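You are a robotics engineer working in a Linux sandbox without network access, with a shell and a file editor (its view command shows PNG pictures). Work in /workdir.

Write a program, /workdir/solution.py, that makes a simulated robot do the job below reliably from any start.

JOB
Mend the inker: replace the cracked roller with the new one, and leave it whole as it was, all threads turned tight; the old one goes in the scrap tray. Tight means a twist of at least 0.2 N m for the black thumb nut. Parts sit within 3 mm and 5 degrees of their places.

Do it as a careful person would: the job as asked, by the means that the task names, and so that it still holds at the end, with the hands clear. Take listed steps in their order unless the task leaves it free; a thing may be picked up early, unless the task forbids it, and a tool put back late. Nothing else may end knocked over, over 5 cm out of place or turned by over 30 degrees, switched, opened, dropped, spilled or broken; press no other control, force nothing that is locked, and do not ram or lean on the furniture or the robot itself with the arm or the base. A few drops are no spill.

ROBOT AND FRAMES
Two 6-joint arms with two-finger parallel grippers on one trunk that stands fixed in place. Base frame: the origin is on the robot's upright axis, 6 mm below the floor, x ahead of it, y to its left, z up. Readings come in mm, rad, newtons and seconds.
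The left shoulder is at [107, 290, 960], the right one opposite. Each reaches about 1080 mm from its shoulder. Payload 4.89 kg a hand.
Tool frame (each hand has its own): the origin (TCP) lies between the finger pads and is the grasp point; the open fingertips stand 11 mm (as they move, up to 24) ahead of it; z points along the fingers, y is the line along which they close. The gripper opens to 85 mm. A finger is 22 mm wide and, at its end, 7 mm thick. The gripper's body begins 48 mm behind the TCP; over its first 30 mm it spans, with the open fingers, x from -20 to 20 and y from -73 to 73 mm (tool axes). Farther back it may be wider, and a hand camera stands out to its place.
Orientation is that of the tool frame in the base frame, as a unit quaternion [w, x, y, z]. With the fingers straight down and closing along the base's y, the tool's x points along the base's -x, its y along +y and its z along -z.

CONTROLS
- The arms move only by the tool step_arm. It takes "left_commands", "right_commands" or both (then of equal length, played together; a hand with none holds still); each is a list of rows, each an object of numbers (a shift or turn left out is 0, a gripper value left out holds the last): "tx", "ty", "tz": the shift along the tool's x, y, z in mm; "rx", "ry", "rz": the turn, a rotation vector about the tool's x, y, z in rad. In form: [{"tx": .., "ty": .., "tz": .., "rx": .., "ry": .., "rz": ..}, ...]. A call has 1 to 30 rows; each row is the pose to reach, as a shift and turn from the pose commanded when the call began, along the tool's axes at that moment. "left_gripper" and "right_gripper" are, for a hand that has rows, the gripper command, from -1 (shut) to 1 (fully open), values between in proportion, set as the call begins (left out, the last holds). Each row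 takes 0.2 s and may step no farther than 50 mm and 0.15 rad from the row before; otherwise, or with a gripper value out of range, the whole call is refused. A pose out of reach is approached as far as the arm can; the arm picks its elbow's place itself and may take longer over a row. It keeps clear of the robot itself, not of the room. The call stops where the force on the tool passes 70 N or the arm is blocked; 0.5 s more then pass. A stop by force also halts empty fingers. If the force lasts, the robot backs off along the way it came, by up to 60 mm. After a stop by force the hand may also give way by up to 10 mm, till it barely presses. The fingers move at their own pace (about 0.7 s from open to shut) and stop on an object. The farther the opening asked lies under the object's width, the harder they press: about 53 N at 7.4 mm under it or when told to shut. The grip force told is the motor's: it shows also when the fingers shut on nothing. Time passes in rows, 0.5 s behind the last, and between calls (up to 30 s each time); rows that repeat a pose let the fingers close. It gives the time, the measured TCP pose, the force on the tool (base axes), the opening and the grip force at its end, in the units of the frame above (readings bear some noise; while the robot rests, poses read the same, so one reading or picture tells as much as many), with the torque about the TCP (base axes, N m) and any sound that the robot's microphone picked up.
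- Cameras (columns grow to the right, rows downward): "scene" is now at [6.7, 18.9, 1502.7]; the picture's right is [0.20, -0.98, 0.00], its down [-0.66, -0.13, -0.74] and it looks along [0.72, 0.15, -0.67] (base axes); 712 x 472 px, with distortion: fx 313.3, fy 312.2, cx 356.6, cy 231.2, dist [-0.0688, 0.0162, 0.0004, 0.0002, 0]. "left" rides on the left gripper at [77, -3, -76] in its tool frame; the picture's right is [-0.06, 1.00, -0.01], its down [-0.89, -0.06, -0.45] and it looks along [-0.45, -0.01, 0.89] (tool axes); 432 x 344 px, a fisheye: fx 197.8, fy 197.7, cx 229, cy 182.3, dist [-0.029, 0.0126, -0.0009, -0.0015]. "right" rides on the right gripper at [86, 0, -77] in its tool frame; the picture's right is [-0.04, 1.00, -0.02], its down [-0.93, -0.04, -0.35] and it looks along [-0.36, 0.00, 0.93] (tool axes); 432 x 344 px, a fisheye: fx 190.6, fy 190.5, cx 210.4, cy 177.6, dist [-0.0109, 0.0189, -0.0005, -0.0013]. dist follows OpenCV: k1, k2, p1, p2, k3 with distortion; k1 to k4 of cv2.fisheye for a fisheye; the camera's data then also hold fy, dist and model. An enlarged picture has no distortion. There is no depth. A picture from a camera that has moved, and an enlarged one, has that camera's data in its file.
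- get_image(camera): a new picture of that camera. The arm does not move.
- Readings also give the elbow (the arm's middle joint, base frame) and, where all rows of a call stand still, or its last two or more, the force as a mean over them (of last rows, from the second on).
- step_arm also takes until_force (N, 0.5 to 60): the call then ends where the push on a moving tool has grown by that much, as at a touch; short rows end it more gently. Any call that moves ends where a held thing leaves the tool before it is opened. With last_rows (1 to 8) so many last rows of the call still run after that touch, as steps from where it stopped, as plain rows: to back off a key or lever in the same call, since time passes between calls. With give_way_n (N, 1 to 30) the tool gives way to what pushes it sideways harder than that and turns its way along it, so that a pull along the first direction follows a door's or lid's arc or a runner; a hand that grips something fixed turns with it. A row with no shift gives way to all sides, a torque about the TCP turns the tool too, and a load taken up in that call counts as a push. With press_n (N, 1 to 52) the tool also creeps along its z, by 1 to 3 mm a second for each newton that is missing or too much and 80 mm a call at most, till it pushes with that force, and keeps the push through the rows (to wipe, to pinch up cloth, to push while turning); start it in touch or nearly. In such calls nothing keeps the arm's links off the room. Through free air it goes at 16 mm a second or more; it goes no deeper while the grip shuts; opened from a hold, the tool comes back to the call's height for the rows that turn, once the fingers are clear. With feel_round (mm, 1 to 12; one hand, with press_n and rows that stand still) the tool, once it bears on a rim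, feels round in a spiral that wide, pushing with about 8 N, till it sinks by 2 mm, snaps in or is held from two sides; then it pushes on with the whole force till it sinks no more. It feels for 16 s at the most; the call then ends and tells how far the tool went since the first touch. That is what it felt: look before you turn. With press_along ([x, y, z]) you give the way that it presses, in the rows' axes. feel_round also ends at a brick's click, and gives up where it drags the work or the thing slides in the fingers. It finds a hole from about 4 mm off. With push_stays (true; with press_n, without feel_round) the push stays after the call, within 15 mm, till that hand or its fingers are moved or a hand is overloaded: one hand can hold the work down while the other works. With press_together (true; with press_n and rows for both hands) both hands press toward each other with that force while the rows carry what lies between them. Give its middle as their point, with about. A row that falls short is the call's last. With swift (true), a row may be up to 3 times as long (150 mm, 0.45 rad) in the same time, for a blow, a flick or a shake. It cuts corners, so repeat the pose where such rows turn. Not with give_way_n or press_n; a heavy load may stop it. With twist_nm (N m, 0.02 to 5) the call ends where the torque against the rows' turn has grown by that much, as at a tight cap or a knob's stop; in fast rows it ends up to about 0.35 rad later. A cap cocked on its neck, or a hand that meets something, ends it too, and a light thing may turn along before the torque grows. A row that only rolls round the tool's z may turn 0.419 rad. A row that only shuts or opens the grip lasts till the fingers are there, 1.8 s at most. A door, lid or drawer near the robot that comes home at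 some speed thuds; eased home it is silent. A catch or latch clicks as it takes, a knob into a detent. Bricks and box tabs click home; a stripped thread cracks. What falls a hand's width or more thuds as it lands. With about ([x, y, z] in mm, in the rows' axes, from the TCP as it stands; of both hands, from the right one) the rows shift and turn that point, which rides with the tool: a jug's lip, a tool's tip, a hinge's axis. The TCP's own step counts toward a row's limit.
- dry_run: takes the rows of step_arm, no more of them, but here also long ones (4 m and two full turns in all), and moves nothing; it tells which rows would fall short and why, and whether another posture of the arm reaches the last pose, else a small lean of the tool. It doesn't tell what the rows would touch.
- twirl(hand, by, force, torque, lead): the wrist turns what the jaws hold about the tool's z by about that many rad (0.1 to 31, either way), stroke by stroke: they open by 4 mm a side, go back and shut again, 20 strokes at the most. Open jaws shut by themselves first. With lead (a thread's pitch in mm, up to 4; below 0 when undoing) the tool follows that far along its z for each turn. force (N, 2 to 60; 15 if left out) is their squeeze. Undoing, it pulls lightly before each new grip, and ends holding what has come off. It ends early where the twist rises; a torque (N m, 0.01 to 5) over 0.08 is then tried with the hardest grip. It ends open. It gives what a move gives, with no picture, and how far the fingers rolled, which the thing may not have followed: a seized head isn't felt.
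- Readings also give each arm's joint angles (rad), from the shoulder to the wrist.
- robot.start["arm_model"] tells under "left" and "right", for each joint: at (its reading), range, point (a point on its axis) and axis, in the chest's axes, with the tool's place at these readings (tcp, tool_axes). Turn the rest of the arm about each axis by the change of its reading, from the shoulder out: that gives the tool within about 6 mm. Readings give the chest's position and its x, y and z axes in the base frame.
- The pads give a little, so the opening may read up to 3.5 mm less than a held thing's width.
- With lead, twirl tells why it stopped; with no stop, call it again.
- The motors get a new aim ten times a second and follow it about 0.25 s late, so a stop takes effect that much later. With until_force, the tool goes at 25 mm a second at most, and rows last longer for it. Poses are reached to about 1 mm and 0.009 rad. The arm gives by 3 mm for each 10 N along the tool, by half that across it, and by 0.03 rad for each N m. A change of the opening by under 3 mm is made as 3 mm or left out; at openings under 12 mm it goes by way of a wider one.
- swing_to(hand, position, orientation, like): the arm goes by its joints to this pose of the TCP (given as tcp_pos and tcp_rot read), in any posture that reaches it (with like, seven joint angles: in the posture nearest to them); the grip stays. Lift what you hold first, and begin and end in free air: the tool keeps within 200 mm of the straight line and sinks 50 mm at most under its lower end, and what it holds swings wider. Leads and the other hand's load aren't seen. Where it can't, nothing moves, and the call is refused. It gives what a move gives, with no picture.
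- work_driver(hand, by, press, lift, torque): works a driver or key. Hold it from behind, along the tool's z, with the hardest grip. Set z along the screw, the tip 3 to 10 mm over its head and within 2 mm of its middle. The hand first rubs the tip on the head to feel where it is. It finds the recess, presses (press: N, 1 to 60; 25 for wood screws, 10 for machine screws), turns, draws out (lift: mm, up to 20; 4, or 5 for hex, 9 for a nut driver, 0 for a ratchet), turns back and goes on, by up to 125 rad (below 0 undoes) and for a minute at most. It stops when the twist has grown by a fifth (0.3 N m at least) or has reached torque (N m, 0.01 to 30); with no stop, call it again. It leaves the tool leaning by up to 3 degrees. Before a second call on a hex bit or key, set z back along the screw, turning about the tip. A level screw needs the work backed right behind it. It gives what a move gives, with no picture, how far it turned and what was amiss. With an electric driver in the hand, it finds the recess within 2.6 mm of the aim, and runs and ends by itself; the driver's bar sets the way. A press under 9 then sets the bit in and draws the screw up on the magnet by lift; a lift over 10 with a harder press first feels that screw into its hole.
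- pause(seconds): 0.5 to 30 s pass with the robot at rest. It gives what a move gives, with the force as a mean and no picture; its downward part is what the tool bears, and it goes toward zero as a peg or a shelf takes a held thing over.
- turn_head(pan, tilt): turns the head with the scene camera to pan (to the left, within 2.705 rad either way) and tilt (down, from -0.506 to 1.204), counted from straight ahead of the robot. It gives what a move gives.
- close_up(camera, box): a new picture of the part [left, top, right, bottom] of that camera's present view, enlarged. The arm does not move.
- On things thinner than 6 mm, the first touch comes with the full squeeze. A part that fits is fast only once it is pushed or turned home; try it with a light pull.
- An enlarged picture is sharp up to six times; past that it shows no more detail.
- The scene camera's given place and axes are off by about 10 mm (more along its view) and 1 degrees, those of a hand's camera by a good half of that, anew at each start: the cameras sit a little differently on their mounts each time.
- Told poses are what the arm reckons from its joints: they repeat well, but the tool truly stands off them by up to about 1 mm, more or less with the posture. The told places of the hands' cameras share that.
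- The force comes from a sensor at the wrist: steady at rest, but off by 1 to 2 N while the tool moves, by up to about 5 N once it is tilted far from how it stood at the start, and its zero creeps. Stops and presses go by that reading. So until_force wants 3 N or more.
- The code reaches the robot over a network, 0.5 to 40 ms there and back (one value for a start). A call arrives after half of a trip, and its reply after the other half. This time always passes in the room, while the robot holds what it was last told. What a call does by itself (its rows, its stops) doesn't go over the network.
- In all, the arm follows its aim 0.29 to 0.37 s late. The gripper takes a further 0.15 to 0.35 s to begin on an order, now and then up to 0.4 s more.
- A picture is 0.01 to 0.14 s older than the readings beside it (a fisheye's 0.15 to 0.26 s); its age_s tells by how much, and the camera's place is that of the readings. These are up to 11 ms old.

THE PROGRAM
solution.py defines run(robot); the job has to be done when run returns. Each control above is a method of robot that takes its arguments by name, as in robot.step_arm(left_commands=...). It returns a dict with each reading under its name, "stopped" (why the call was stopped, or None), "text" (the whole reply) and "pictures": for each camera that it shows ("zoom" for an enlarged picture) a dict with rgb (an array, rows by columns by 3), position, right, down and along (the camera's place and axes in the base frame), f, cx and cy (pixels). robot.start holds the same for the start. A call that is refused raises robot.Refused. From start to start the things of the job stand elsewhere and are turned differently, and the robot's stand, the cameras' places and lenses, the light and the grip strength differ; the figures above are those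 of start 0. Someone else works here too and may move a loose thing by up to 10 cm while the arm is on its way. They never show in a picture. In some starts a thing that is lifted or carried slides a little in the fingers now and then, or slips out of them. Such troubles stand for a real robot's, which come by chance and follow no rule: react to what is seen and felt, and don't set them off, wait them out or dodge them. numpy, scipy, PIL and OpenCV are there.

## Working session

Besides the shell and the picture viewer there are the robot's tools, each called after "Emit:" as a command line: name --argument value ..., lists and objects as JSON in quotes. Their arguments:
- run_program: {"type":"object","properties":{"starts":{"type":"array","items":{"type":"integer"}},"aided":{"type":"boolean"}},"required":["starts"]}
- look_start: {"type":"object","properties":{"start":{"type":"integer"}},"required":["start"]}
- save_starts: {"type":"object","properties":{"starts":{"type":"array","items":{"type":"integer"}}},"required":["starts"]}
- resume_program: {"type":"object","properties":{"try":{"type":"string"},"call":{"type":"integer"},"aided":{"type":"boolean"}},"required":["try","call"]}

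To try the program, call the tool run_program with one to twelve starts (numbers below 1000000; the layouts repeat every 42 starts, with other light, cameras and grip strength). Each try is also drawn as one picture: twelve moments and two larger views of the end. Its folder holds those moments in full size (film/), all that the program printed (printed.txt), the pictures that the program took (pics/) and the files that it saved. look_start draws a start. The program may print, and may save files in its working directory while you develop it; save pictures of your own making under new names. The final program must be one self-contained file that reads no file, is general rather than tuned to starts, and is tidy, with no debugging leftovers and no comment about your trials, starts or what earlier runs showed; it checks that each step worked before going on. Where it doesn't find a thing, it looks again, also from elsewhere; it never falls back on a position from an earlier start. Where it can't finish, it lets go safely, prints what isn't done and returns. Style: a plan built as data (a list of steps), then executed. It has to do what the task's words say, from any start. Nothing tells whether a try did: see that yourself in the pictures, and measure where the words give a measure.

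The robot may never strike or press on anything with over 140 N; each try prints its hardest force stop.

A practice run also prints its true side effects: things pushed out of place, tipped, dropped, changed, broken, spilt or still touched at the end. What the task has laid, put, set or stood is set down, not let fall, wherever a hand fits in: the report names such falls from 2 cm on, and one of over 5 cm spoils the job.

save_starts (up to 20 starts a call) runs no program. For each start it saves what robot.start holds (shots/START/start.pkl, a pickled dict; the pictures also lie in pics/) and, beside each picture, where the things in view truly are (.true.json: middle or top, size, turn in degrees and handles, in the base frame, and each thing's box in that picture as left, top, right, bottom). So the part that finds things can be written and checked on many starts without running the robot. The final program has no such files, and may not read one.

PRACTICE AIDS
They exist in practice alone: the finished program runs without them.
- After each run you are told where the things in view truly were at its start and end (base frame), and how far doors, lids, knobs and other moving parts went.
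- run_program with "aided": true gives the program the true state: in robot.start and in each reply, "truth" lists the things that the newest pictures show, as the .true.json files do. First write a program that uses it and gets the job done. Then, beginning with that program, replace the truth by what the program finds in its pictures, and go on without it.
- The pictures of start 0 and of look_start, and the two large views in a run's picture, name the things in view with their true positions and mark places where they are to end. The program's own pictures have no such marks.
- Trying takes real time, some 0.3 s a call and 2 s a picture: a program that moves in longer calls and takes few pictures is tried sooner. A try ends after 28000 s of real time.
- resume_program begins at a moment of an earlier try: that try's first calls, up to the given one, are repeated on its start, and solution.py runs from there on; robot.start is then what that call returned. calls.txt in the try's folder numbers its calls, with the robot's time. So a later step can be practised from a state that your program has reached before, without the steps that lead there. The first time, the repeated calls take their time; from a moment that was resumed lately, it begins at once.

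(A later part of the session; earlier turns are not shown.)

Emit:
run_program --starts '[0,38,34,58]' --aided true

```text
start 0: the program ran to its end; ended at 720 s after 366 calls; force stops 0; side effects: none; picture: runs/013_start0/film.png
truly, at the start (base frame, mm): cream rider roller middle [770.0, 194.0, 885.0], turned -78.0 degrees; copper roller middle [770.0, 194.0, 855.0], turned -78.0 degrees; new roller middle [819.0, -101.0, 780.0], turned -79.0 degrees; aluminium bridge middle [770.0, 194.0, 903.0], turned -78.0 degrees; black thumb nut middle [753.0, 278.0, 920.0], turned -78.0 degrees; black thumb nut middle [788.0, 111.0, 920.0], turned -78.0 degrees; cracked roller middle [770.0, 194.0, 817.0], turned -78.0 degrees; scrap tray inside top [738.0, 490.0, 750.0], turned -60.0 degrees
truly, at the end (base frame, mm): cream rider roller middle [771.0, 194.0, 885.0], turned -78.0 degrees; copper roller middle [770.0, 194.0, 854.0], turned -78.0 degrees; new roller middle [771.0, 195.0, 817.0], turned -78.0 degrees; aluminium bridge middle [770.0, 195.0, 903.0], turned -78.0 degrees; black thumb nut middle [753.0, 278.0, 920.0], turned -47.0 degrees; black thumb nut middle [788.0, 111.0, 920.0], turned -69.0 degrees; cracked roller middle [732.0, 495.0, 771.0], turned -60.0 degrees; scrap tray inside top [738.0, 490.0, 750.0], turned -60.0 degrees; tall can with yellow ink middle [973.0, 274.0, 822.0], turned -108.0 degrees; leaflet middle [1059.0, -150.0, 875.0], turned -80.0 degrees; scrap tray middle [738.0, 490.0, 766.0], turned -60.0 degrees

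start 38: the program crashed; ended at 535 s after 258 calls; force stops 0; side effects: none; picture: runs/013_start38/film.png
truly, at the start (base frame, mm): cream rider roller middle [855.0, 117.0, 887.0], turned -78.0 degrees; copper roller middle [855.0, 117.0, 855.0], turned -78.0 degrees; new roller middle [908.0, -179.0, 776.0], turned -78.0 degrees; aluminium bridge middle [855.0, 117.0, 906.0], turned -78.0 degrees; black thumb nut middle [837.0, 205.0, 924.0], turned -78.0 degrees; black thumb nut middle [874.0, 29.0, 924.0], turned -78.0 degrees; cracked roller middle [855.0, 117.0, 815.0], turned -78.0 degrees; scrap tray inside top [814.0, 430.0, 744.0], turned -78.0 degrees; tall can with yellow ink middle [672.0, 122.0, 816.0], turned -98.0 degrees
truly, at the end (base frame, mm): cream rider roller middle [759.0, -211.0, 776.0], turned -78.0 degrees; copper roller middle [855.0, 117.0, 855.0], turned -78.0 degrees; new roller middle [908.0, -179.0, 776.0], turned -78.0 degrees; aluminium bridge middle [643.0, 471.0, 751.0], turned -78.0 degrees; black thumb nut middle [631.0, 315.0, 748.0], turned -28.0 degrees; black thumb nut middle [703.0, 331.0, 748.0], turned -161.0 degrees; cracked roller middle [855.0, 117.0, 815.0], turned -78.0 degrees; scrap tray inside top [814.0, 430.0, 744.0], turned -78.0 degrees
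Traceback (most recent call last):
  File "solution.py", line 1355, in run
    fitter.bring(name, place)
    ~~~~~~~~~~~~^^^^^^^^^^^^^
  File "solution.py", line 1200, in bring
    self.take(part, spots)
    ~~~~~~~~~^^^^^^^^^^^^^
  File "solution.py", line 1211, in take
    self.bench.go(arm, arm.within_reach(part.approach(part.pose @ spin, grasp)[0]), part.gape)
    ~~~~~~~~~~~~~^^^^^^^^^^^^^^^^^^^^^^^^^^^^^^^^^^^^^^^^^^^^^^^^^^^^^^^^^^^^^^^^^^^^^^^^^^^^^
  File "solution.py", line 1105, in go
    self.park(other)
    ~~~~~~~~~^^^^^^^
  File "solution.py", line 1110, in park
    arm.travel(*self.route(arm, self.home(arm), arm.opening))
    ~~~~~~~~~~^^^^^^^^^^^^^^^^^^^^^^^^^^^^^^^^^^^^^^^^^^^^^^^
  File "solution.py", line 339, in travel
    self.send([motion(back @ pose) for pose in poses[first:first + 30]], opening)
    ~~~~~~~~~^^^^^^^^^^^^^^^^^^^^^^^^^^^^^^^^^^^^^^^^^^^^^^^^^^^^^^^^^^^^^^^^^^^^
  File "solution.py", line 319, in send
    raise Trouble(f"the {self.name} arm fell short of its aim")
<run_path>.Trouble: the left arm fell short of its aim

start 34: the program crashed; ended at 163 s after 85 calls; force stops 0; side effects: none; picture: runs/013_start34/film.png
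truly, at the start (base frame, mm): cream rider roller middle [805.0, -101.0, 888.0], turned -92.0 degrees; copper roller middle [805.0, -101.0, 853.0], turned -92.0 degrees; new roller middle [789.0, -400.0, 769.0], turned -92.0 degrees; aluminium bridge middle [805.0, -101.0, 909.0], turned -92.0 degrees; black thumb nut middle [808.0, -4.0, 928.0], turned -92.0 degrees; black thumb nut middle [802.0, -197.0, 928.0], turned -92.0 degrees; cracked roller middle [805.0, -101.0, 810.0], turned -92.0 degrees; scrap tray inside top [866.0, 205.0, 735.0], turned -97.0 degrees
truly, at the end (base frame, mm): cream rider roller middle [805.0, -101.0, 888.0], turned -92.0 degrees; copper roller middle [805.0, -101.0, 853.0], turned -92.0 degrees; new roller middle [789.0, -400.0, 769.0], turned -92.0 degrees; aluminium bridge middle [805.0, -101.0, 909.0], turned -92.0 degrees; black thumb nut middle [673.0, -83.0, 739.0], turned -105.0 degrees; black thumb nut middle [802.0, -197.0, 928.0], turned -92.0 degrees; cracked roller middle [805.0, -101.0, 810.0], turned -92.0 degrees; scrap tray inside top [866.0, 205.0, 735.0], turned -97.0 degrees; leather ink dabber middle [635.0, 156.0, 780.0], turned 97.0 degrees; scrap tray middle [866.0, 205.0, 751.0], turned -97.0 degrees
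Traceback (most recent call last):
  File "solution.py", line 1355, in run
    fitter.bring(name, place)
    ~~~~~~~~~~~~^^^^^^^^^^^^^
  File "solution.py", line 1201, in bring
    self.put(part, spots)
    ~~~~~~~~^^^^^^^^^^^^^
  File "solution.py", line 1233, in put
    bench.go(arm, arm.within_reach(raised(spot.pose @ spin @ inverse(self.hold), height)), None, part, self.hold)
    ~~~~~~~~^^^^^^^^^^^^^^^^^^^^^^^^^^^^^^^^^^^^^^^^^^^^^^^^^^^^^^^^^^^^^^^^^^^^^^^^^^^^^^^^^^^^^^^^^^^^^^^^^^^^^
  File "solution.py", line 1106, in go
    arm.travel(*self.route(arm, goal, opening or arm.opening, part, hold), opening=opening)
    ~~~~~~~~~~^^^^^^^^^^^^^^^^^^^^^^^^^^^^^^^^^^^^^^^^^^^^^^^^^^^^^^^^^^^^^^^^^^^^^^^^^^^^^
  File "solution.py", line 341, in travel
    raise Trouble(f"the {self.name} arm was stopped: {self.stopped}")
<run_path>.Trouble: the right arm was stopped: stopped in row 30 (right hand): the held thing left the tool; the commanded pose is now the measured one

start 58: the program ran to its end; ended at 759 s after 375 calls; force stops 0; side effects: none; picture: runs/013_start58/film.png
truly, at the start (base frame, mm): cream rider roller middle [786.0, 34.0, 870.0], turned -88.0 degrees; copper roller middle [786.0, 34.0, 840.0], turned -88.0 degrees; new roller middle [782.0, -267.0, 766.0], turned -88.0 degrees; aluminium bridge middle [786.0, 34.0, 888.0], turned -88.0 degrees; black thumb nut middle [783.0, 119.0, 905.0], turned -88.0 degrees; black thumb nut middle [789.0, -51.0, 905.0], turned -88.0 degrees; cracked roller middle [786.0, 34.0, 802.0], turned -88.0 degrees; scrap tray inside top [820.0, 354.0, 736.0], turned -76.0 degrees; tall can with yellow ink middle [590.0, 571.0, 808.0], turned 75.0 degrees; scrap tray middle [820.0,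 354.0, 752.0], turned -76.0 degrees
truly, at the end (base frame, mm): cream rider roller middle [785.0, 34.0, 870.0], turned -88.0 degrees; copper roller middle [785.0, 34.0, 840.0], turned -88.0 degrees; new roller middle [786.0, 33.0, 802.0], turned -88.0 degrees; aluminium bridge middle [786.0, 34.0, 888.0], turned -88.0 degrees; black thumb nut middle [783.0, 119.0, 905.0], turned 53.0 degrees; black thumb nut middle [789.0, -51.0, 905.0], turned 35.0 degrees; cracked roller middle [822.0, 360.0, 757.0], turned -76.0 degrees; scrap tray inside top [820.0, 354.0, 736.0], turned -76.0 degrees; tall can with yellow ink middle [590.0, 571.0, 808.0], turned 75.0 degrees; leaflet middle [1101.0, -313.0, 855.0], turned -81.0 degrees
```

```bash
cd /workdir && wc -l src/*.py dev/*.py && cat src/10_geometry.py src/20_shapes.py src/30_arm.py
```

```text
    96 src/10_geometry.py
   153 src/20_shapes.py
   127 src/30_arm.py
   362 src/40_vision.py
    84 src/50_parts.py
   307 src/60_bench.py
   226 src/70_job.py
    42 dev/base.py
    60 dev/collect.py
    30 dev/d_frame.py
    39 dev/d_rest.py
    27 dev/d_roller.py
    83 dev/dbg.py
    79 dev/dimfit.py
    49 dev/dimfit2.py
    58 dev/dims.py
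     6 dev/ed.py
    25 dev/lib.py
    11 dev/main_survey.py
    11 dev/mont.py
    59 dev/plan_test.py
    19 dev/reach.py
     7 dev/t1.py
    12 dev/t2.py
    18 dev/t3.py
    11 dev/t4.py
  2001 total
from collections import namedtuple
from functools import lru_cache

import cv2
import numpy as np
from scipy import ndimage
from scipy.spatial import ConvexHull
from scipy.spatial.transform import Rotation

HANDS = ("left", "right")
SIDE = {"left": 1.0, "right": -1.0}
UP = np.array([0.0, 0.0, 1.0])
PIXEL_OFFSET = 0.5
IMPOSSIBLE = 1e4


class Trouble(Exception):
    """A step did not work."""


# ---------------------------------------------------------------- poses (4 x 4, mm)

def shift(x=0.0, y=0.0, z=0.0):
    pose = np.eye(4)
    pose[:3, 3] = x, y, z
    return pose


def turn(x=0.0, y=0.0, z=0.0):
    pose = np.eye(4)
    pose[:3, :3] = cv2.Rodrigues(np.array([x, y, z], float))[0]
    return pose


def inverse(pose):
    back = np.eye(4)
    back[:3, :3] = pose[:3, :3].T
    back[:3, 3] = -pose[:3, :3].T @ pose[:3, 3]
    return back


def apply(pose, points):
    return np.asarray(points, float) @ pose[:3, :3].T + pose[:3, 3]


def rotvec(pose):
    return Rotation.from_matrix(pose[:3, :3]).as_rotvec()


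def nudge(step):
    """A shift and a turn as a pose."""
    return shift(*step[:3]) @ turn(*step[3:6])


def motion(pose):
    """A pose as a shift and a turn."""
    return np.r_[pose[:3, 3], rotvec(pose)]


def placed(pose, point):
    """The same orientation at another point."""
    return shift(*(np.asarray(point) - pose[:3, 3])) @ pose


def raised(pose, height):
    return shift(z=height) @ pose


def at_height(pose, z):
    return raised(pose, z - pose[2, 3])


def between(a, b, share):
    swung = a @ turn(*share * rotvec(inverse(a) @ b))
    return placed(swung, a[:3, 3] + share * (b[:3, 3] - a[:3, 3]))


def gap(a, b):
    """Distance and angle between two poses."""
    return np.linalg.norm(a[:3, 3] - b[:3, 3]), np.linalg.norm(rotvec(inverse(a) @ b))


def heading(pose):
    """Turn of a thing about the upright, read from its y axis."""
    return np.arctan2(-pose[0, 1], pose[1, 1])


def levelled(pose):
    return shift(*pose[:3, 3]) @ turn(z=heading(pose))


def unit(vectors):
    return vectors / np.maximum(np.linalg.norm(vectors, axis=-1, keepdims=True), 1e-9)


DOWN = turn(y=np.pi)


# ---------------------------------------------------------------- shapes

class Body:
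    """A rigid thing made of convex solids, each given by its corners."""

    def __init__(self, *solids):
        self.solids, self.corners = solids, np.vstack(solids)
        self.planes, ends, normals, first = [], [], [], 0
        for corners in solids:
            hull = ConvexHull(corners)
            self.planes.append(np.unique(hull.equations.round(6), axis=0))
            for face, neighbours in enumerate(hull.neighbors):
                for i, other in enumerate(neighbours):
                    pair = hull.equations[[face, other], :3]
                    if other > face and pair[0] @ pair[1] < 0.99999:
                        ends.append(first + np.delete(hull.simplices[face], i))
                        normals.append(pair)
            first += len(corners)
        self.ends, self.normals = np.array(ends), np.array(normals)
        self.faces, self.starts = np.vstack(self.planes), np.cumsum([0] + [len(planes) for planes in self.planes[:-1]])
        self.sharp = np.sum(self.normals[:, 0] * self.normals[:, 1], axis=1) < 0.9

    def edges_from(self, eye):
        """Corner pairs of the creases and silhouettes that face the eye."""
        facing = np.einsum("efi,ei->ef", self.normals, eye - self.corners[self.ends[:, 0]]) > 0
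        return self.ends[np.where(self.sharp, facing.any(axis=1), facing[:, 0] != facing[:, 1])]

    def hides(self, points, eye):
        hidden = np.zeros(len(points), bool)
        for planes in self.planes:
            start = points @ planes[:, :3].T + planes[:, 3] + 0.05
            rise = planes[:, :3] @ eye + planes[:, 3] + 0.05 - start
            cut = -start / np.where(np.abs(rise) < 1e-9, 1e-9, rise)
            hidden |= np.where(rise < 0, cut, 0).max(axis=1).clip(0) < np.where(rise >= 0, cut, 1).min(axis=1)
        return hidden

    def distance(self, points):
        """A lower bound of each point's distance; below zero inside."""
        return np.maximum.reduceat(points @ self.faces[:, :3].T + self.faces[:, 3], self.starts, axis=1).min(axis=1)


def block(xs, ys, zs):
    return np.array([(x, y, z) for x in xs for y in ys for z in zs], float)


def prism(profile, ys):
    """An (x, z) profile drawn out along y."""
    return np.array([(x, y, z) for x, z in profile for y in ys], float)


def circle(radius, sides=40):
    angles = (np.arange(sides) + 0.5) * 2 * np.pi / sides
    return radius * np.c_[np.cos(angles), np.sin(angles)]


def post(radius, zs, sides=40):
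    return prism(circle(radius, sides), zs)[:, [0, 2, 1]]


def both(value):
    return -value, value


# The inker's parts at their nominal size; one scale for all of them is measured at each start.
# Their x points away from the robot, their y along the rollers and their z up.
FRAME_TOP, BRIDGE_TOP, STUD_TOP, STUD_Y = 166.2, 176.2, 187.8, 90.2
STACK_FOOT, BEARING = 53.3, 8.0
BRIDGE_HALF, BRIDGE_FOOT, NUT_HALF = 5.0, 15.2, 7.9
RACK_SEATS, RACK_SEAT_Z, RACK_TOP = (-114.2, -38.1, 38.1, 114.2), 35.7, 38.0
TRAY_RIM, TRAY_FLOOR = 41.0, 4.0
PITCH = 1.0


def frame_body():
    solids = [block(both(55), both(125.2), (0, 12)), prism(circle(18), both(63.5)) + [0, 0, 35]]
    for end in (1, -1):
        solids.append(prism([(-44.7, 12), (44.7, 12), (-22.1, FRAME_TOP), (22.1, FRAME_TOP)], (end * 79.9, end * 100)))
        cheek = np.array([(44.7, 12), (8.55, 12), (8.55, FRAME_TOP - 5), (11.6, FRAME_TOP), (22.1, FRAME_TOP)])
        solids += [prism(cheek * [face, 1], (end * 68.2, end * 79.9)) for face in (1, -1)]
        stud = np.vstack([post(3, (FRAME_TOP, STUD_TOP - 3), 20), post(2, (STUD_TOP,), 20)])
        solids.append(stud + [0, end * STUD_Y, 0])
    return Body(*solids)


def roller_body(radius):
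    bearing = np.vstack([prism(circle(BEARING, 24), (68.5, 76)), prism(circle(BEARING - 2, 24), (77.8,))])
    return Body(prism(circle(radius), both(63.5)), prism(circle(4, 16), both(69)), bearing, bearing * [1, -1, 1])


def bridge_body():
    solids = [block(both(11.9), both(100), both(BRIDGE_HALF))]
    for end in (1, -1):
        solids.append(block(both(7), (end * 70, end * 78), (-BRIDGE_FOOT, -BRIDGE_HALF)))
        solids.append(post(4, (BRIDGE_HALF - 1, BRIDGE_HALF + 0.01), 20) + [0, end * STUD_Y, 0])
    return Body(*solids)


def nut_body():
    return Body(post(13.3, (-3.1, NUT_HALF)), post(7, (-NUT_HALF, -3.1), 24), post(3.3, both(NUT_HALF + 0.01), 20))


def rack_body():
    solids = [block(both(155), both(81), (0, 8))]
    stops = [-152] + [seat + side for seat in RACK_SEATS for side in both(13)] + [152]
    for end in (1, -1):
        rail, ledge = (end * 68.2, end * 81), RACK_SEAT_Z - BEARING
        solids += [block(both(155), (end * 81, end * 85), (0, RACK_TOP)), block(both(152), rail, (8, ledge))]
        solids += [block(stops[i:i + 2], rail, (ledge, RACK_TOP)) for i in range(0, 10, 2)]
    return Body(*solids)


def tray_body(width, length):
    x, y = width / 2, length / 2
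    walls = [block((s * x, s * (x - 3)), both(y), (0, TRAY_RIM)) for s in (1, -1)]
    walls += [block(both(x), (s * y, s * (y - 3)), (0, TRAY_RIM)) for s in (1, -1)]
    return Body(block(both(x), both(y), (0, TRAY_FLOOR)), *walls)


def fingertip(opening):
    """How far the fingertips stand ahead of the TCP."""
    return np.sqrt(57.15 ** 2 - (opening / 2 - 5.8) ** 2) - 32.85


def pads_body(opening):
    """The finger pads as the hand's camera sees them."""
    half, tip = opening / 2, fingertip(opening) - 3.2
    return Body(*[block(both(10.9), (s * (half + a), s * (half + b)), (tip - 34.1, tip))
                  for s in (1, -1) for a, b in ((0, 1.53), (1.53, 6.6))])


def knuckles_body(opening):
    """The rest of the gripper, as far as it can hide things from the hand's camera."""
    half, tip = opening / 2, fingertip(opening)
    solids = [block(both(20), both(40), (-72, -48))]
    for s in (1, -1):
        solids.append(block(both(8), (s * (half + 6.6), s * (half + 15)), (tip - 45, tip - 10)))
        solids.append(np.vstack([block(both(16), (s * (half + 4), s * (half + 34)), (tip - 39,)),
                                 block(both(20), (s * 5, s * 68), (-70,))]))
    return Body(*solids)


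@lru_cache
def hand_points(opening):
    """Points on the fingertips, and points on the rest of the hand with its camera."""
    half, tip = opening / 2, fingertip(opening)
    tips = block((-11, 0, 11), (*both(half), *both(half + 7)), (tip, tip - 8, tip - 16))
    rest = [block(both(8), both(half + 14), (tip - 15, tip - 28)), block(both(18), both(half + 30), (tip - 42,)),
            block(both(20), (0, *both(35), *both(62 + half / 4)), (-48, -70)), post(38, (-90, -115), 12),
            block((-56,), (-18, 0, 18), (-78, -98, -118)), block((63, 84, 101), (-18, 0, 18), (-80, -104)),
            block((75, 90), (-18, 0, 18), (-69,)), block((48,), both(8), (-98,))]
    return tips, np.vstack(rest)


# ---------------------------------------------------------------- the arms

UPPER_ARM, FOREARM, WRIST_ACROSS, WRIST_LINK, TOOL_LENGTH, ARM_OFFSET = 425.0, 392.0, 127.0, 100.0, 242.0, 134.0
ROLL_LIMIT = 2.93
ROW_KEYS = ("tx", "ty", "tz", "rx", "ry", "rz")


class Arm:
    """One arm: its geometry, its readings and its moves."""

    def __init__(self, robot, name):
        self.robot, self.name, self.side = robot, name, SIDE[name]
        start = robot.start
        self.base = np.add(start["chest position"], start["arm_model"][name]["point"][0])
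        self.note(start)
        self.aim = self.pose

    def note(self, reply):
        w, x, y, z = reply[self.name + "_tcp_rot"]
        self.pose = shift(*reply[self.name + "_tcp_pos"]) @ turn(*Rotation.from_quat([x, y, z, w]).as_rotvec())
        self.force = np.array(reply[self.name + "_ft_force"], float)
        self.moment = np.array(reply[self.name + "_moment"], float)
        self.opening = float(reply[self.name + "_gripper_width"])
        self.squeeze = float(reply[self.name + "_gripper_force"])
        self.stopped = reply["stopped"]
        self.reply = reply  #DBG

    def posture(self, tool):
        """Spare reach, wrist roll and the links (end, end, radius) with the tool at this pose."""
        along = tool[:3, 2]
        wrist = tool[:3, 3] - TOOL_LENGTH * along
        x, y, _ = wrist - self.base
        pan = np.arctan2(y, x) + self.side * np.arcsin(min(1.0, ARM_OFFSET / np.hypot(x, y)))
        out, across = np.array([np.cos(pan), np.sin(pan), 0]), np.array([-np.sin(pan), np.cos(pan), 0])
        link = unit(np.cross(along, across))
        knuckle = wrist - WRIST_LINK * link
        cuff = knuckle + WRIST_ACROSS * self.side * across
        far, high = (cuff - self.base) @ out, cuff[2] - self.base[2]
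        span = np.hypot(far, high)
        bend = np.arccos(np.clip((UPPER_ARM ** 2 + span ** 2 - FOREARM ** 2) / (2 * UPPER_ARM * span), -1, 1))
        lift = np.arctan2(high, far) + bend
        elbow = self.base + UPPER_ARM * (np.cos(lift) * out + np.sin(lift) * UP)
        roll = np.arctan2(link @ tool[:3, 1], -link @ tool[:3, 0])
        links = [(elbow, cuff, 45), (cuff + 25 * self.side * across, knuckle, 45),
                 (knuckle - 25 * link, wrist, 44), (wrist, tool[:3, 3] - 125 * along, 40)]
        return UPPER_ARM + FOREARM - span, roll, np.array([[*a, *b, radius] for a, b, radius in links])

    def within_reach(self, tool):
        """This pose, drawn toward the shoulder till the arm reaches it."""
        while self.posture(tool)[0] < 12 and np.linalg.norm((self.base - tool[:3, 3])[:2]) > 400:
            tool = shift(*5 * unit((self.base - tool[:3, 3]) * [1, 1, 0])) @ tool
        return tool

    def send(self, steps, opening=None, **options):
        """One call; each step is a shift and a turn from the pose last aimed at."""
        rows = [dict(zip(ROW_KEYS, map(float, np.round(step, 5)))) for step in steps]
        if opening is not None:
            options[self.name + "_gripper"] = float(np.clip(opening / 42.5 - 1, -1, 1))
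        self.note(self.robot.step_arm(**{self.name + "_commands": rows}, **options))
        self.aim = self.aim @ nudge(steps[-1])
        if self.stopped or "press_n" in options:
            self.aim = self.pose
        debug_call(self, rows, options)  #DBG
        distance, angle = gap(self.aim, self.pose)
        if distance > 10 or angle > 0.08:
            debug(self.reply["text"])  #DBG
            self.aim = self.pose
            raise Trouble(f"the {self.name} arm fell short of its aim")

    def way(self, start, goal, pace=40.0):
        """Poses along a straight line, easing in and out, with the wrist rolling inside its range."""
        rolls = [self.posture(pose)[1] for pose in (start, goal)]
        first, last = start @ turn(z=-rolls[0]), goal @ turn(z=-rolls[1])
        count = int(np.ceil(1.25 * max(gap(start, goal)[0] / pace, gap(start, goal)[1] / 0.145, 0.1)))
        while True:
            shares = np.arange(count + 1) / count
            shares -= 0.25 * np.sin(2 * np.pi * shares) / (2 * np.pi)
            poses = [between(first, last, s) @ turn(z=rolls[0] + s * (rolls[1] - rolls[0])) for s in shares]
            if max(gap(a, b)[1] for a, b in zip(poses, poses[1:])) < 0.148:
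                return poses[1:]
            count += 1

    def travel(self, *goals, opening=None, pace=40.0):
        """Move through free air by way of these poses."""
        poses = [pose for leg in zip((self.aim, *goals), goals) for pose in self.way(*leg, pace)] + [goals[-1]]
        for first in range(0, len(poses), 30):
            back = inverse(self.aim)
            self.send([motion(back @ pose) for pose in poses[first:first + 30]], opening)
            if self.stopped:
                raise Trouble(f"the {self.name} arm was stopped: {self.stopped}")

    def feel(self, force, *legs):
        """Go by these legs (pose, mm a row) till something pushes back; tells whether it did."""
        steps, last = [], self.aim
        for goal, pace in legs:
            count = int(max(gap(last, goal)[0] / pace, gap(last, goal)[1] / 0.1)) + 1
            steps += [motion(inverse(self.aim) @ between(last, goal, (i + 1) / count)) for i in range(count)]
            last = goal
        self.send(steps[::-1][::len(steps) // 31 + 1][::-1], until_force=force)
        return bool(self.stopped)

    def screw(self, hold, angle, rise, pace, opening=None, wait=0, **options):
        """Turn about the axis of a nut that lies at hold in the hand; anticlockwise from above is positive."""
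        axis, centre = hold[:3, 2], hold[:3, 3]
        if abs(axis[2]) > 0.9995:
            axis, centre = -UP, np.zeros(3)
        else:
            pace = min(pace, 0.145)
        count = int(abs(angle) / pace) + 1
        rows = [0] * wait + [1] * count
        for first in range(0, len(rows), 30):
            shares = np.cumsum(rows[first:first + 30]) / count
            self.send([np.r_[centre - apply(turn(*s * angle * axis), centre) + s * rise * axis, s * angle * axis] for s in shares],
                      opening, **options)
            if self.stopped:
                break

    def rise(self, height, rows=1, opening=None):
        self.send([np.r_[height * self.aim[2, :3], 0, 0, 0]] * rows, opening)

    def grip(self, opening):
        self.rise(0.0, opening=opening)

    def rest(self):
        self.note(self.robot.pause(seconds=0.5))
```

```bash
cd /workdir && cat src/40_vision.py
```

```text
# ---------------------------------------------------------------- seeing

class Placed:
    """A body at a pose; a fit may change the pose and the scale."""

    def __init__(self, body, pose, scale=1.0):
        self.body, self.pose, self.scale = body, pose, scale

    @property
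    def matrix(self):
        return self.pose @ np.diag([self.scale] * 3 + [1.0])

    def at(self, x=0.0, y=0.0, z=0.0):
        """The pose at a point of the body."""
        return self.pose @ shift(*self.scale * np.array([x, y, z]))

    def distance(self, points):
        return self.scale * self.body.distance(apply(np.linalg.inv(self.matrix), points))

    def adjust(self, change):
        self.pose, self.scale = self.pose @ nudge(change), self.scale * (1 + change[6])


class View:
    """A picture with its camera. The mount corrects the place that the camera is said to have."""

    def __init__(self, picture, mount):
        self.rgb, self.mount = picture["rgb"], mount
        axes = np.column_stack([picture[k] for k in ("right", "down", "along")])
        self.told = shift(*picture["position"]) @ turn(*Rotation.from_matrix(axes).as_rotvec())
        self.focal = np.array([picture["f"], picture.get("fy", picture["f"])])
        self.centre = np.array([picture["cx"], picture["cy"]]) - PIXEL_OFFSET
        self.model, self.dist = picture.get("model"), picture.get("dist")
        self.size = np.array(self.rgb.shape[1::-1])
        self.tone = cv2.GaussianBlur(np.log(self.rgb.astype(np.float32) + 25), (0, 0), 0.7)

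    @property
    def pose(self):
        return self.told @ self.mount.pose

    def project(self, points):
        local = apply(inverse(self.pose), points)
        off = np.maximum(np.linalg.norm(local[..., :2], axis=-1), 1e-9)
        if self.model == "fisheye":
            angle = np.arctan2(off, local[..., 2])
            radius = angle * np.polyval([*self.dist[::-1], 1], angle ** 2)
        else:
            radius = np.minimum(off / np.maximum(local[..., 2], 1e-3), 20)
            if self.model == "radial":
                radius = radius * np.polyval([self.dist[1], self.dist[0], 1], radius ** 2)
        return self.centre + self.focal * local[..., :2] * (radius / off)[..., None]

    def inside(self, pixels, border=3):
        return np.all((pixels >= border) & (pixels <= self.size - 1 - border), axis=-1)


def sample(image, pixels, border=cv2.BORDER_REPLICATE):
    """The image at a two-dimensional array of pixel positions."""
    return cv2.remap(image, pixels.astype(np.float32), None, cv2.INTER_LINEAR, borderMode=border)


def outline(view, thing, others=(), spacing=4.0):
    """Points (in the thing's own frame) on its visible edges, and the edges' normals in the picture."""
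    matrix, eye = thing.matrix, view.pose[:3, 3]
    pairs = thing.body.edges_from(apply(np.linalg.inv(matrix), eye))
    ends = thing.body.corners[pairs]
    lengths = np.linalg.norm(np.diff(view.project(apply(matrix, ends)), axis=1)[:, 0], axis=1).clip(1e-6, 1500)
    total = np.cumsum(lengths)
    marks = np.arange(spacing / 2, total[-1], spacing)
    edge = np.searchsorted(total, marks)
    run = ends[edge, 1] - ends[edge, 0]
    share = (total[edge] - marks) / lengths[edge]
    local = ends[edge, 0] + share[:, None] * run
    world = apply(matrix, local)
    keep = np.flatnonzero(view.inside(view.project(world)))
    for other in [thing] + [o for o in others if o is not thing]:
        back = np.linalg.inv(other.matrix)
        keep = keep[~other.body.hides(apply(back, world[keep]), apply(back, eye))]
    tangent = unit(view.project(apply(matrix, local[keep] + 0.1 * unit(run[keep]))) - view.project(world[keep]))
    outline.source = pairs[edge[keep]], share[keep]  #DBG
    return local[keep], tangent[:, ::-1] * [1, -1]


def edge_peaks(view, pixels, normals, reach):
    """Offsets and strengths (0 to 1) of the picture's edges along each normal."""
    steps = np.arange(-reach - 2, reach + 3)
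    line = pixels[:, None] + steps[:, None] * normals[:, None]
    along = (normals[:, ::-1] * [1, -1])[:, None]
    strips = [sample(view.tone, line + k * along) for k in (-2, -1, 0, 1, 2)]
    profile = np.mean(strips, axis=0)
    slope = np.linalg.norm(profile[:, 2:] - profile[:, :-2], axis=2) / 2
    askew = np.linalg.norm(strips[3] + strips[4] - strips[0] - strips[1], axis=2)[:, 2:-2] / 6
    before, middle, after = slope[:, :-2], slope[:, 1:-1], slope[:, 2:]
    peak = (middle > before) & (middle >= after) & view.inside(line[:, 2:-2], 1)
    offsets = steps[2:-2] + peak * (after - before) / np.maximum(2 * (2 * middle - before - after), 1e-6)
    height = peak * np.maximum(middle - 1.5 * askew - 0.006, 0)
    return offsets, height ** 2 / (height ** 2 + 0.03 ** 2)


def support(view, thing, others=(), slack=1.5):
    """The share of the thing's visible outline that the picture confirms, and the outline's length."""
    local, normals = outline(view, thing, others)
    if len(local) < 8:
        return 0.0, 0
    offsets, strength = edge_peaks(view, view.project(apply(thing.matrix, local)), normals, 3)
    return float(np.mean(np.max(strength * np.exp(-0.5 * (offsets / slack) ** 2), axis=1))), len(local)


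def fit(sights, freedom, widths=(8, 4, 2, 1.2)):
    """Move things till their outlines lie on the pictures' edges.

    sights: (view, things to match, things that hide them); freedom: thing -> its seven spreads
    (shift, turn, scale, in its own frame); widths: the search widths in pixels, coarse to fine.
    """
    free = [(thing, i, s) for thing, spreads in freedom.items() for i, s in enumerate(spreads) if s]
    moved = np.zeros(len(free))
    for width in widths:
        slopes, offsets, strengths = [], [], []
        for view, things, others in sights:
            for thing in things:
                local, normals = outline(view, thing, [*things, *others])
                if not len(local):
                    continue
                pixels = view.project(apply(thing.matrix, local))
                slope = np.zeros((len(local), len(free)))
                for column, (mover, i, spread) in enumerate(free):
                    if mover is thing or mover is view.mount:
                        state = mover.pose, mover.scale
                        mover.adjust(1e-3 * spread * np.eye(7)[i])
                        slope[:, column] = 1e3 * np.sum((view.project(apply(thing.matrix, local)) - pixels) * normals, axis=1)
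                        mover.pose, mover.scale = state
                offset, strength = edge_peaks(view, pixels, normals, int(2.5 * width) + 1)
                slopes.append(slope)
                offsets.append(offset)
                strengths.append(strength)
        if not slopes:
            return
        slope, offset, strength = np.vstack(slopes), np.vstack(offsets), np.vstack(strengths)
        step = np.zeros(len(free))
        for blur in np.geomspace(width, 0.55 * width, 8):
            pull = strength * np.exp(-0.5 * ((offset - (slope @ step)[:, None]) / blur) ** 2)
            total = pull.sum(axis=1) + 1e-9
            weight = total / (total + 0.3) / (8 * blur ** 2)
            target = np.sum(pull * offset, axis=1) / total
            step = np.linalg.solve(slope.T @ (weight[:, None] * slope) + np.eye(len(free)), slope.T @ (weight * target) - moved)
        moved += step
        for (mover, i, spread), amount in zip(free, step):
            mover.adjust(amount * spread * np.eye(7)[i])


def edge_maps(view, slack):
    """For eight directions: how near each pixel lies to an edge that runs that way."""
    gx, gy = (cv2.Sobel(view.tone, -1, *order, scale=1 / 8) for order in ((1, 0), (0, 1)))
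    xx, yy, xy = (cv2.GaussianBlur((a * b).sum(axis=2), (0, 0), 0.8) for a, b in ((gx, gx), (gy, gy), (gx, gy)))
    energy = np.hypot(xx - yy, 2 * xy)
    strength, angle = energy / (energy + 0.03 ** 2), 0.5 * np.arctan2(2 * xy, xx - yy)
    disc = cv2.getStructuringElement(cv2.MORPH_ELLIPSE, (2 * int(slack / 2) + 1,) * 2)
    maps = [strength * np.cos(angle - np.float32(i * np.pi / 8)) ** 12 for i in range(8)]
    return np.stack([cv2.GaussianBlur(cv2.dilate(m, disc), (0, 0), max(0.5, slack / 3)) for m in maps])


def grid(spans, step):
    """Offsets that fill a box with these half sides."""
    return block(*[np.arange(-int(s / step), int(s / step) + 1) * step for s in spans])


def search(view, thing, poses, offsets, step, others=(), bonus=None, keep=4):
    """The likeliest of these poses, each tried at all offsets, by the edges of one picture."""
    distance = np.linalg.norm(poses[0][:3, 3] - view.pose[:3, 3])
    maps = edge_maps(view, step * view.focal[0] / distance)
    found = []
    for pose in poses:
        trial = Placed(thing.body, pose, thing.scale)
        local, normals = outline(view, trial, others, 3.0)
        if len(local) < 8:
            continue
        some = slice(None, None, len(local) // 160 + 1)
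        direction = np.round(np.arctan2(normals[some, 1], normals[some, 0]) * 8 / np.pi).astype(int) % 8
        pixels = view.project(apply(trial.matrix, local[some]) + offsets[:, None])
        column, row = np.moveaxis(np.round(pixels).clip(0, view.size - 1).astype(int), -1, 0)
        scores = np.mean(maps[direction, row, column] * view.inside(pixels, 0), axis=1)
        if bonus:
            scores = scores * bonus(view, trial, offsets)
        for _ in range(min(keep, 3)):
            best = np.argmax(scores)
            found.append((scores[best], shift(*offsets[best]) @ pose))
            scores[np.linalg.norm(offsets - offsets[best], axis=1) < 2.5 * step] = -1
    return [pose for _, pose in sorted(found, key=lambda f: -f[0])[:keep]]


def best_fit(view, thing, poses, spreads, others=(), widths=(6, 3, 1.5)):
    """Fit the thing from each of these poses and leave it at the best; gives its support."""
    results, scale = [], thing.scale
    for pose in poses:
        thing.pose, thing.scale = pose, scale
        fit([(view, [thing], others)], {thing: spreads}, widths)
        results.append((support(view, thing, others)[0], thing.pose, thing.scale))
    score, thing.pose, thing.scale = max(results, key=lambda r: r[0], default=(0.0, thing.pose, scale))
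    return score


def covered(view, things, grow=0):
    """The pixels that these things cover."""
    mask = np.zeros(view.rgb.shape[:2], np.uint8)
    for thing in things:
        for corners in thing.body.solids:
            pixels = view.project(apply(thing.matrix, corners)).clip(-3000, 3000)
            cv2.fillConvexPoly(mask, cv2.convexHull(pixels.round().astype(np.int32)), 1)
    return cv2.dilate(mask, np.ones((2 * grow + 1,) * 2, np.uint8)) > 0


def spot_inker(view, height):
    """Likely poses of the inker on a table of about this height, by its pattern of colours."""
    green, ys = (62, 88, 66), (-50, -25, 0, 25, 50)
    patches = [(green, [(-44 + 0.147 * z, y, z) for y in (-92, -78, 78, 92) for z in (25, 55, 85, 115, 145)]),
               (green, block((-48,), (-112, -50, 0, 50, 112), (11,))), ((25, 25, 25), block(both(4), (-94, -86, 86, 94), (186,))),
               ((190, 182, 155), block((-12,), ys, (149, 153))), ((135, 72, 35), block((-15,), ys, (118, 124))),
               ((88, 84, 84), block((-19,), ys, (84,))), ((160, 160, 160), block((0,), ys, (175,)))]
    points = np.vstack([p for _, p in patches])
    wanted = np.log(np.vstack([[colour] * len(p) for colour, p in patches]) + 25.0)
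    offsets = grid((330, 650, 0), 7) + [800, 0, height]

    def pattern(tones):
        tones = tones - tones.mean(axis=-2, keepdims=True)
        tones = tones - 0.6 * tones.mean(axis=-1, keepdims=True)
        return tones.reshape(*tones.shape[:-2], -1)

    found = []
    for yaw in np.radians(np.arange(-36, 37, 6)):
        pixels = view.project(apply(turn(z=yaw), points) + offsets[:, None])
        seen = pattern(sample(view.tone, pixels))
        scores = seen @ unit(pattern(wanted)) / (np.linalg.norm(seen, axis=1) + 0.3) * view.inside(pixels).all(axis=1)
        found.append((scores.max(), shift(*offsets[scores.argmax()]) @ turn(z=yaw)))
    return max(found, key=lambda f: f[0])


class Table:
    """A map of the table round the inker: where it is bare, and how high other things stand."""

    CELL = 5.0

    def __init__(self, pose):
        self.pose = pose
        xs, ys = np.arange(-420, 421, self.CELL), np.arange(-700, 701, self.CELL)
        self.cells = apply(pose, block(xs, ys, (0,))).reshape(len(xs), len(ys), 3)
        self.corner = np.array([xs[0], ys[0]])

    def seen_as(self, view, mask, height=0.0):
        """A picture's mask, laid on the map at this height."""
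        return sample(mask.astype(np.float32), view.project(self.cells + height * UP), cv2.BORDER_CONSTANT) > 0.5

    def bare_pixels(self, view, known):
        """The pixels that show bare table: large, smooth regions in the table's colour."""
        tone = cv2.GaussianBlur(view.tone, (0, 0), 0.8)
        slope = np.sqrt(sum(cv2.Sobel(tone, -1, *order, scale=1 / 8) ** 2 for order in ((1, 0), (0, 1))).sum(axis=2))
        labels, _ = ndimage.label(ndimage.binary_opening((slope < 0.028) & ~covered(view, known), iterations=1))
        probes = view.project(apply(self.pose, grid((170, 420, 0), 20) - [50, 0, 0]))
        column, row = probes[view.inside(probes)].astype(int).T
        lit = view.rgb[row, column].max(axis=1) > 45
        votes = np.bincount(labels[row, column][lit], minlength=2)
        votes[0] = 0
        if votes.max() < 30:
            return np.zeros(labels.shape, bool)
        main = labels[row, column] == votes.argmax()
        off = tone - np.median(tone[row[main], column[main]], axis=0)
        level = off.mean(axis=2)
        alike = (np.abs(level) < 0.4) & (np.linalg.norm(off - level[..., None], axis=2) < 0.07)
        bare = np.isin(labels, np.flatnonzero(votes > 0.3 * votes.max())) & alike
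        return ndimage.binary_dilation(bare, iterations=2, mask=alike)

    def carve(self, views, known, rack, tray):
        """What lies between a camera and bare table is free air, if the first view or two others say so."""
        masks = [self.bare_pixels(view, known) for view in views]

        def votes(height, masks=masks):
            free = [self.seen_as(view, mask, height) for view, mask in zip(views, masks)]
            return np.sum([free[0], *free], axis=0)

        rows = self.seen_as(views[0], masks[0])[:len(self.cells) // 2, 70:-70].mean(axis=1)
        front = self.corner[0] + self.CELL * max(np.flatnonzero(rows[:-25] < 0.25), default=0)
        depth = apply(inverse(self.pose), self.cells)[..., 0]
        self.bare = ~ndimage.binary_opening(votes(0.0) < 2, np.ones((6, 6))) & (depth > front)
        blocked = votes(6.0, [mask | own_pixels(view, rack) for view, mask in zip(views, masks)]) < 2
        solid = [*known, Placed(Body(tray.body.corners), tray.pose)]
        apart = np.min([thing.distance(self.cells.reshape(-1, 3) + 30 * UP) for thing in solid], axis=0).reshape(depth.shape)
        labels, count = ndimage.label(ndimage.binary_opening(blocked & (depth > front + 5) & (apart > 20), np.ones((6, 6))))
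        self.heights, self.air = [], []
        for needed in (1, 2):
            standing, tops = labels > 0, np.r_[0.0, np.full(count, 105.0)]
            for height in np.arange(15.0, 286.0, 15.0):
                tops[labels[standing]] = max(height, 105.0)
                standing = ndimage.binary_opening(standing & (votes(height) < needed), np.ones((2, 2)))
            heights = ndimage.grey_dilation(tops[labels], size=(3, 3))
            # Right behind the job's things no camera sees the table.
            self.heights.append(np.where(depth > 0, np.minimum(heights, 3 * (apart - 30)), heights))
            self.air.append(self.distance_map(self.heights[-1]))

    @staticmethod
    def distance_map(heights):
        solid = heights[::2, ::2, None] > np.arange(0.0, 460.0, 10.0)
        if not solid.any():
            return np.full(solid.shape, 300.0)
        return 10.0 * np.where(solid, 0.5 - ndimage.distance_transform_edt(solid), ndimage.distance_transform_edt(~solid) - 0.5)

    def room(self, points):
        """How far the bare table reaches round each point."""
        return self.CELL * ndimage.map_coordinates(ndimage.distance_transform_edt(self.bare), self.index(points), order=1)

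    def index(self, points):
        return ((apply(inverse(self.pose), points)[:, :2] - self.corner) / self.CELL).T

    def distance(self, points):
        """How far these points are from the other things on the table: at their likely and at their utmost height."""
        index = [*self.index(points) / 2, (points[:, 2] - self.pose[2, 3]).clip(0) / 10]
        return np.array([ndimage.map_coordinates(air, index, order=1, cval=300.0) for air in self.air])


def own_pixels(view, thing):
    """The pixels in which a thing shows its own main colour."""
    mask = covered(view, [thing], 1)
    if not mask.any():
        return mask
    off = view.tone - np.median(view.tone[mask], axis=0)
    level = off.mean(axis=2)
    return mask & (np.abs(level) < 0.42) & (np.linalg.norm(off - level[..., None], axis=2) < 0.15)


def red_pixels(view, known):
    red, green, blue = np.moveaxis(view.tone, 2, 0)
    return (red - green > 0.5) & (red - blue > 0.3) & ~covered(view, known, 2)


def red_rectangle(table, views, known):
    """Pose, width and length of the largest red thing on the table."""
    seen = np.zeros(table.cells.shape[:2], bool)
    for view in views:
        mask = red_pixels(view, known)
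        on_rim = table.seen_as(view, mask, TRAY_RIM / 2)
        regions, count = ndimage.label(ndimage.binary_dilation(ndimage.binary_opening(on_rim), iterations=3))
        if not count:
            continue
        sizes = np.bincount(regions[on_rim], minlength=count + 1)[1:]
        middles = np.array(ndimage.center_of_mass(on_rim, regions, range(1, count + 1))) * table.CELL
        pieces = 1 + np.flatnonzero((sizes > 0.12 * sizes.max()) & (np.linalg.norm(middles - middles[sizes.argmax()], axis=1) < 210))
        near = np.zeros(mask.shape, np.uint8)
        spots = view.project(table.cells[np.isin(regions, pieces)] + TRAY_RIM / 2 * UP)
        cv2.fillConvexPoly(near, cv2.convexHull(spots.round().astype(np.int32)), 1)
        layers = []
        for height in (TRAY_RIM, TRAY_FLOOR):
            cells = cv2.findNonZero(table.seen_as(view, mask & (near > 0), height).astype(np.uint8))
            layers.append(np.zeros(seen.shape, np.uint8))
            if cells is not None:
                cv2.fillConvexPoly(layers[-1], cv2.convexHull(cells), 1)
        seen |= np.all(layers, axis=0)
    if seen.sum() < 100:
        return None, 0.0, 0.0
    corners = cv2.boxPoints(cv2.minAreaRect(table.cells[seen][:, :2].astype(np.float32)))
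    short, long = sorted((corners[1] - corners[0], corners[2] - corners[1]), key=np.linalg.norm)
    yaw = np.arctan(-long[0] / (long[1] or 1e-9))
    return shift(*corners.mean(axis=0), table.pose[2, 3]) @ turn(z=yaw), np.linalg.norm(short), np.linalg.norm(long)
```

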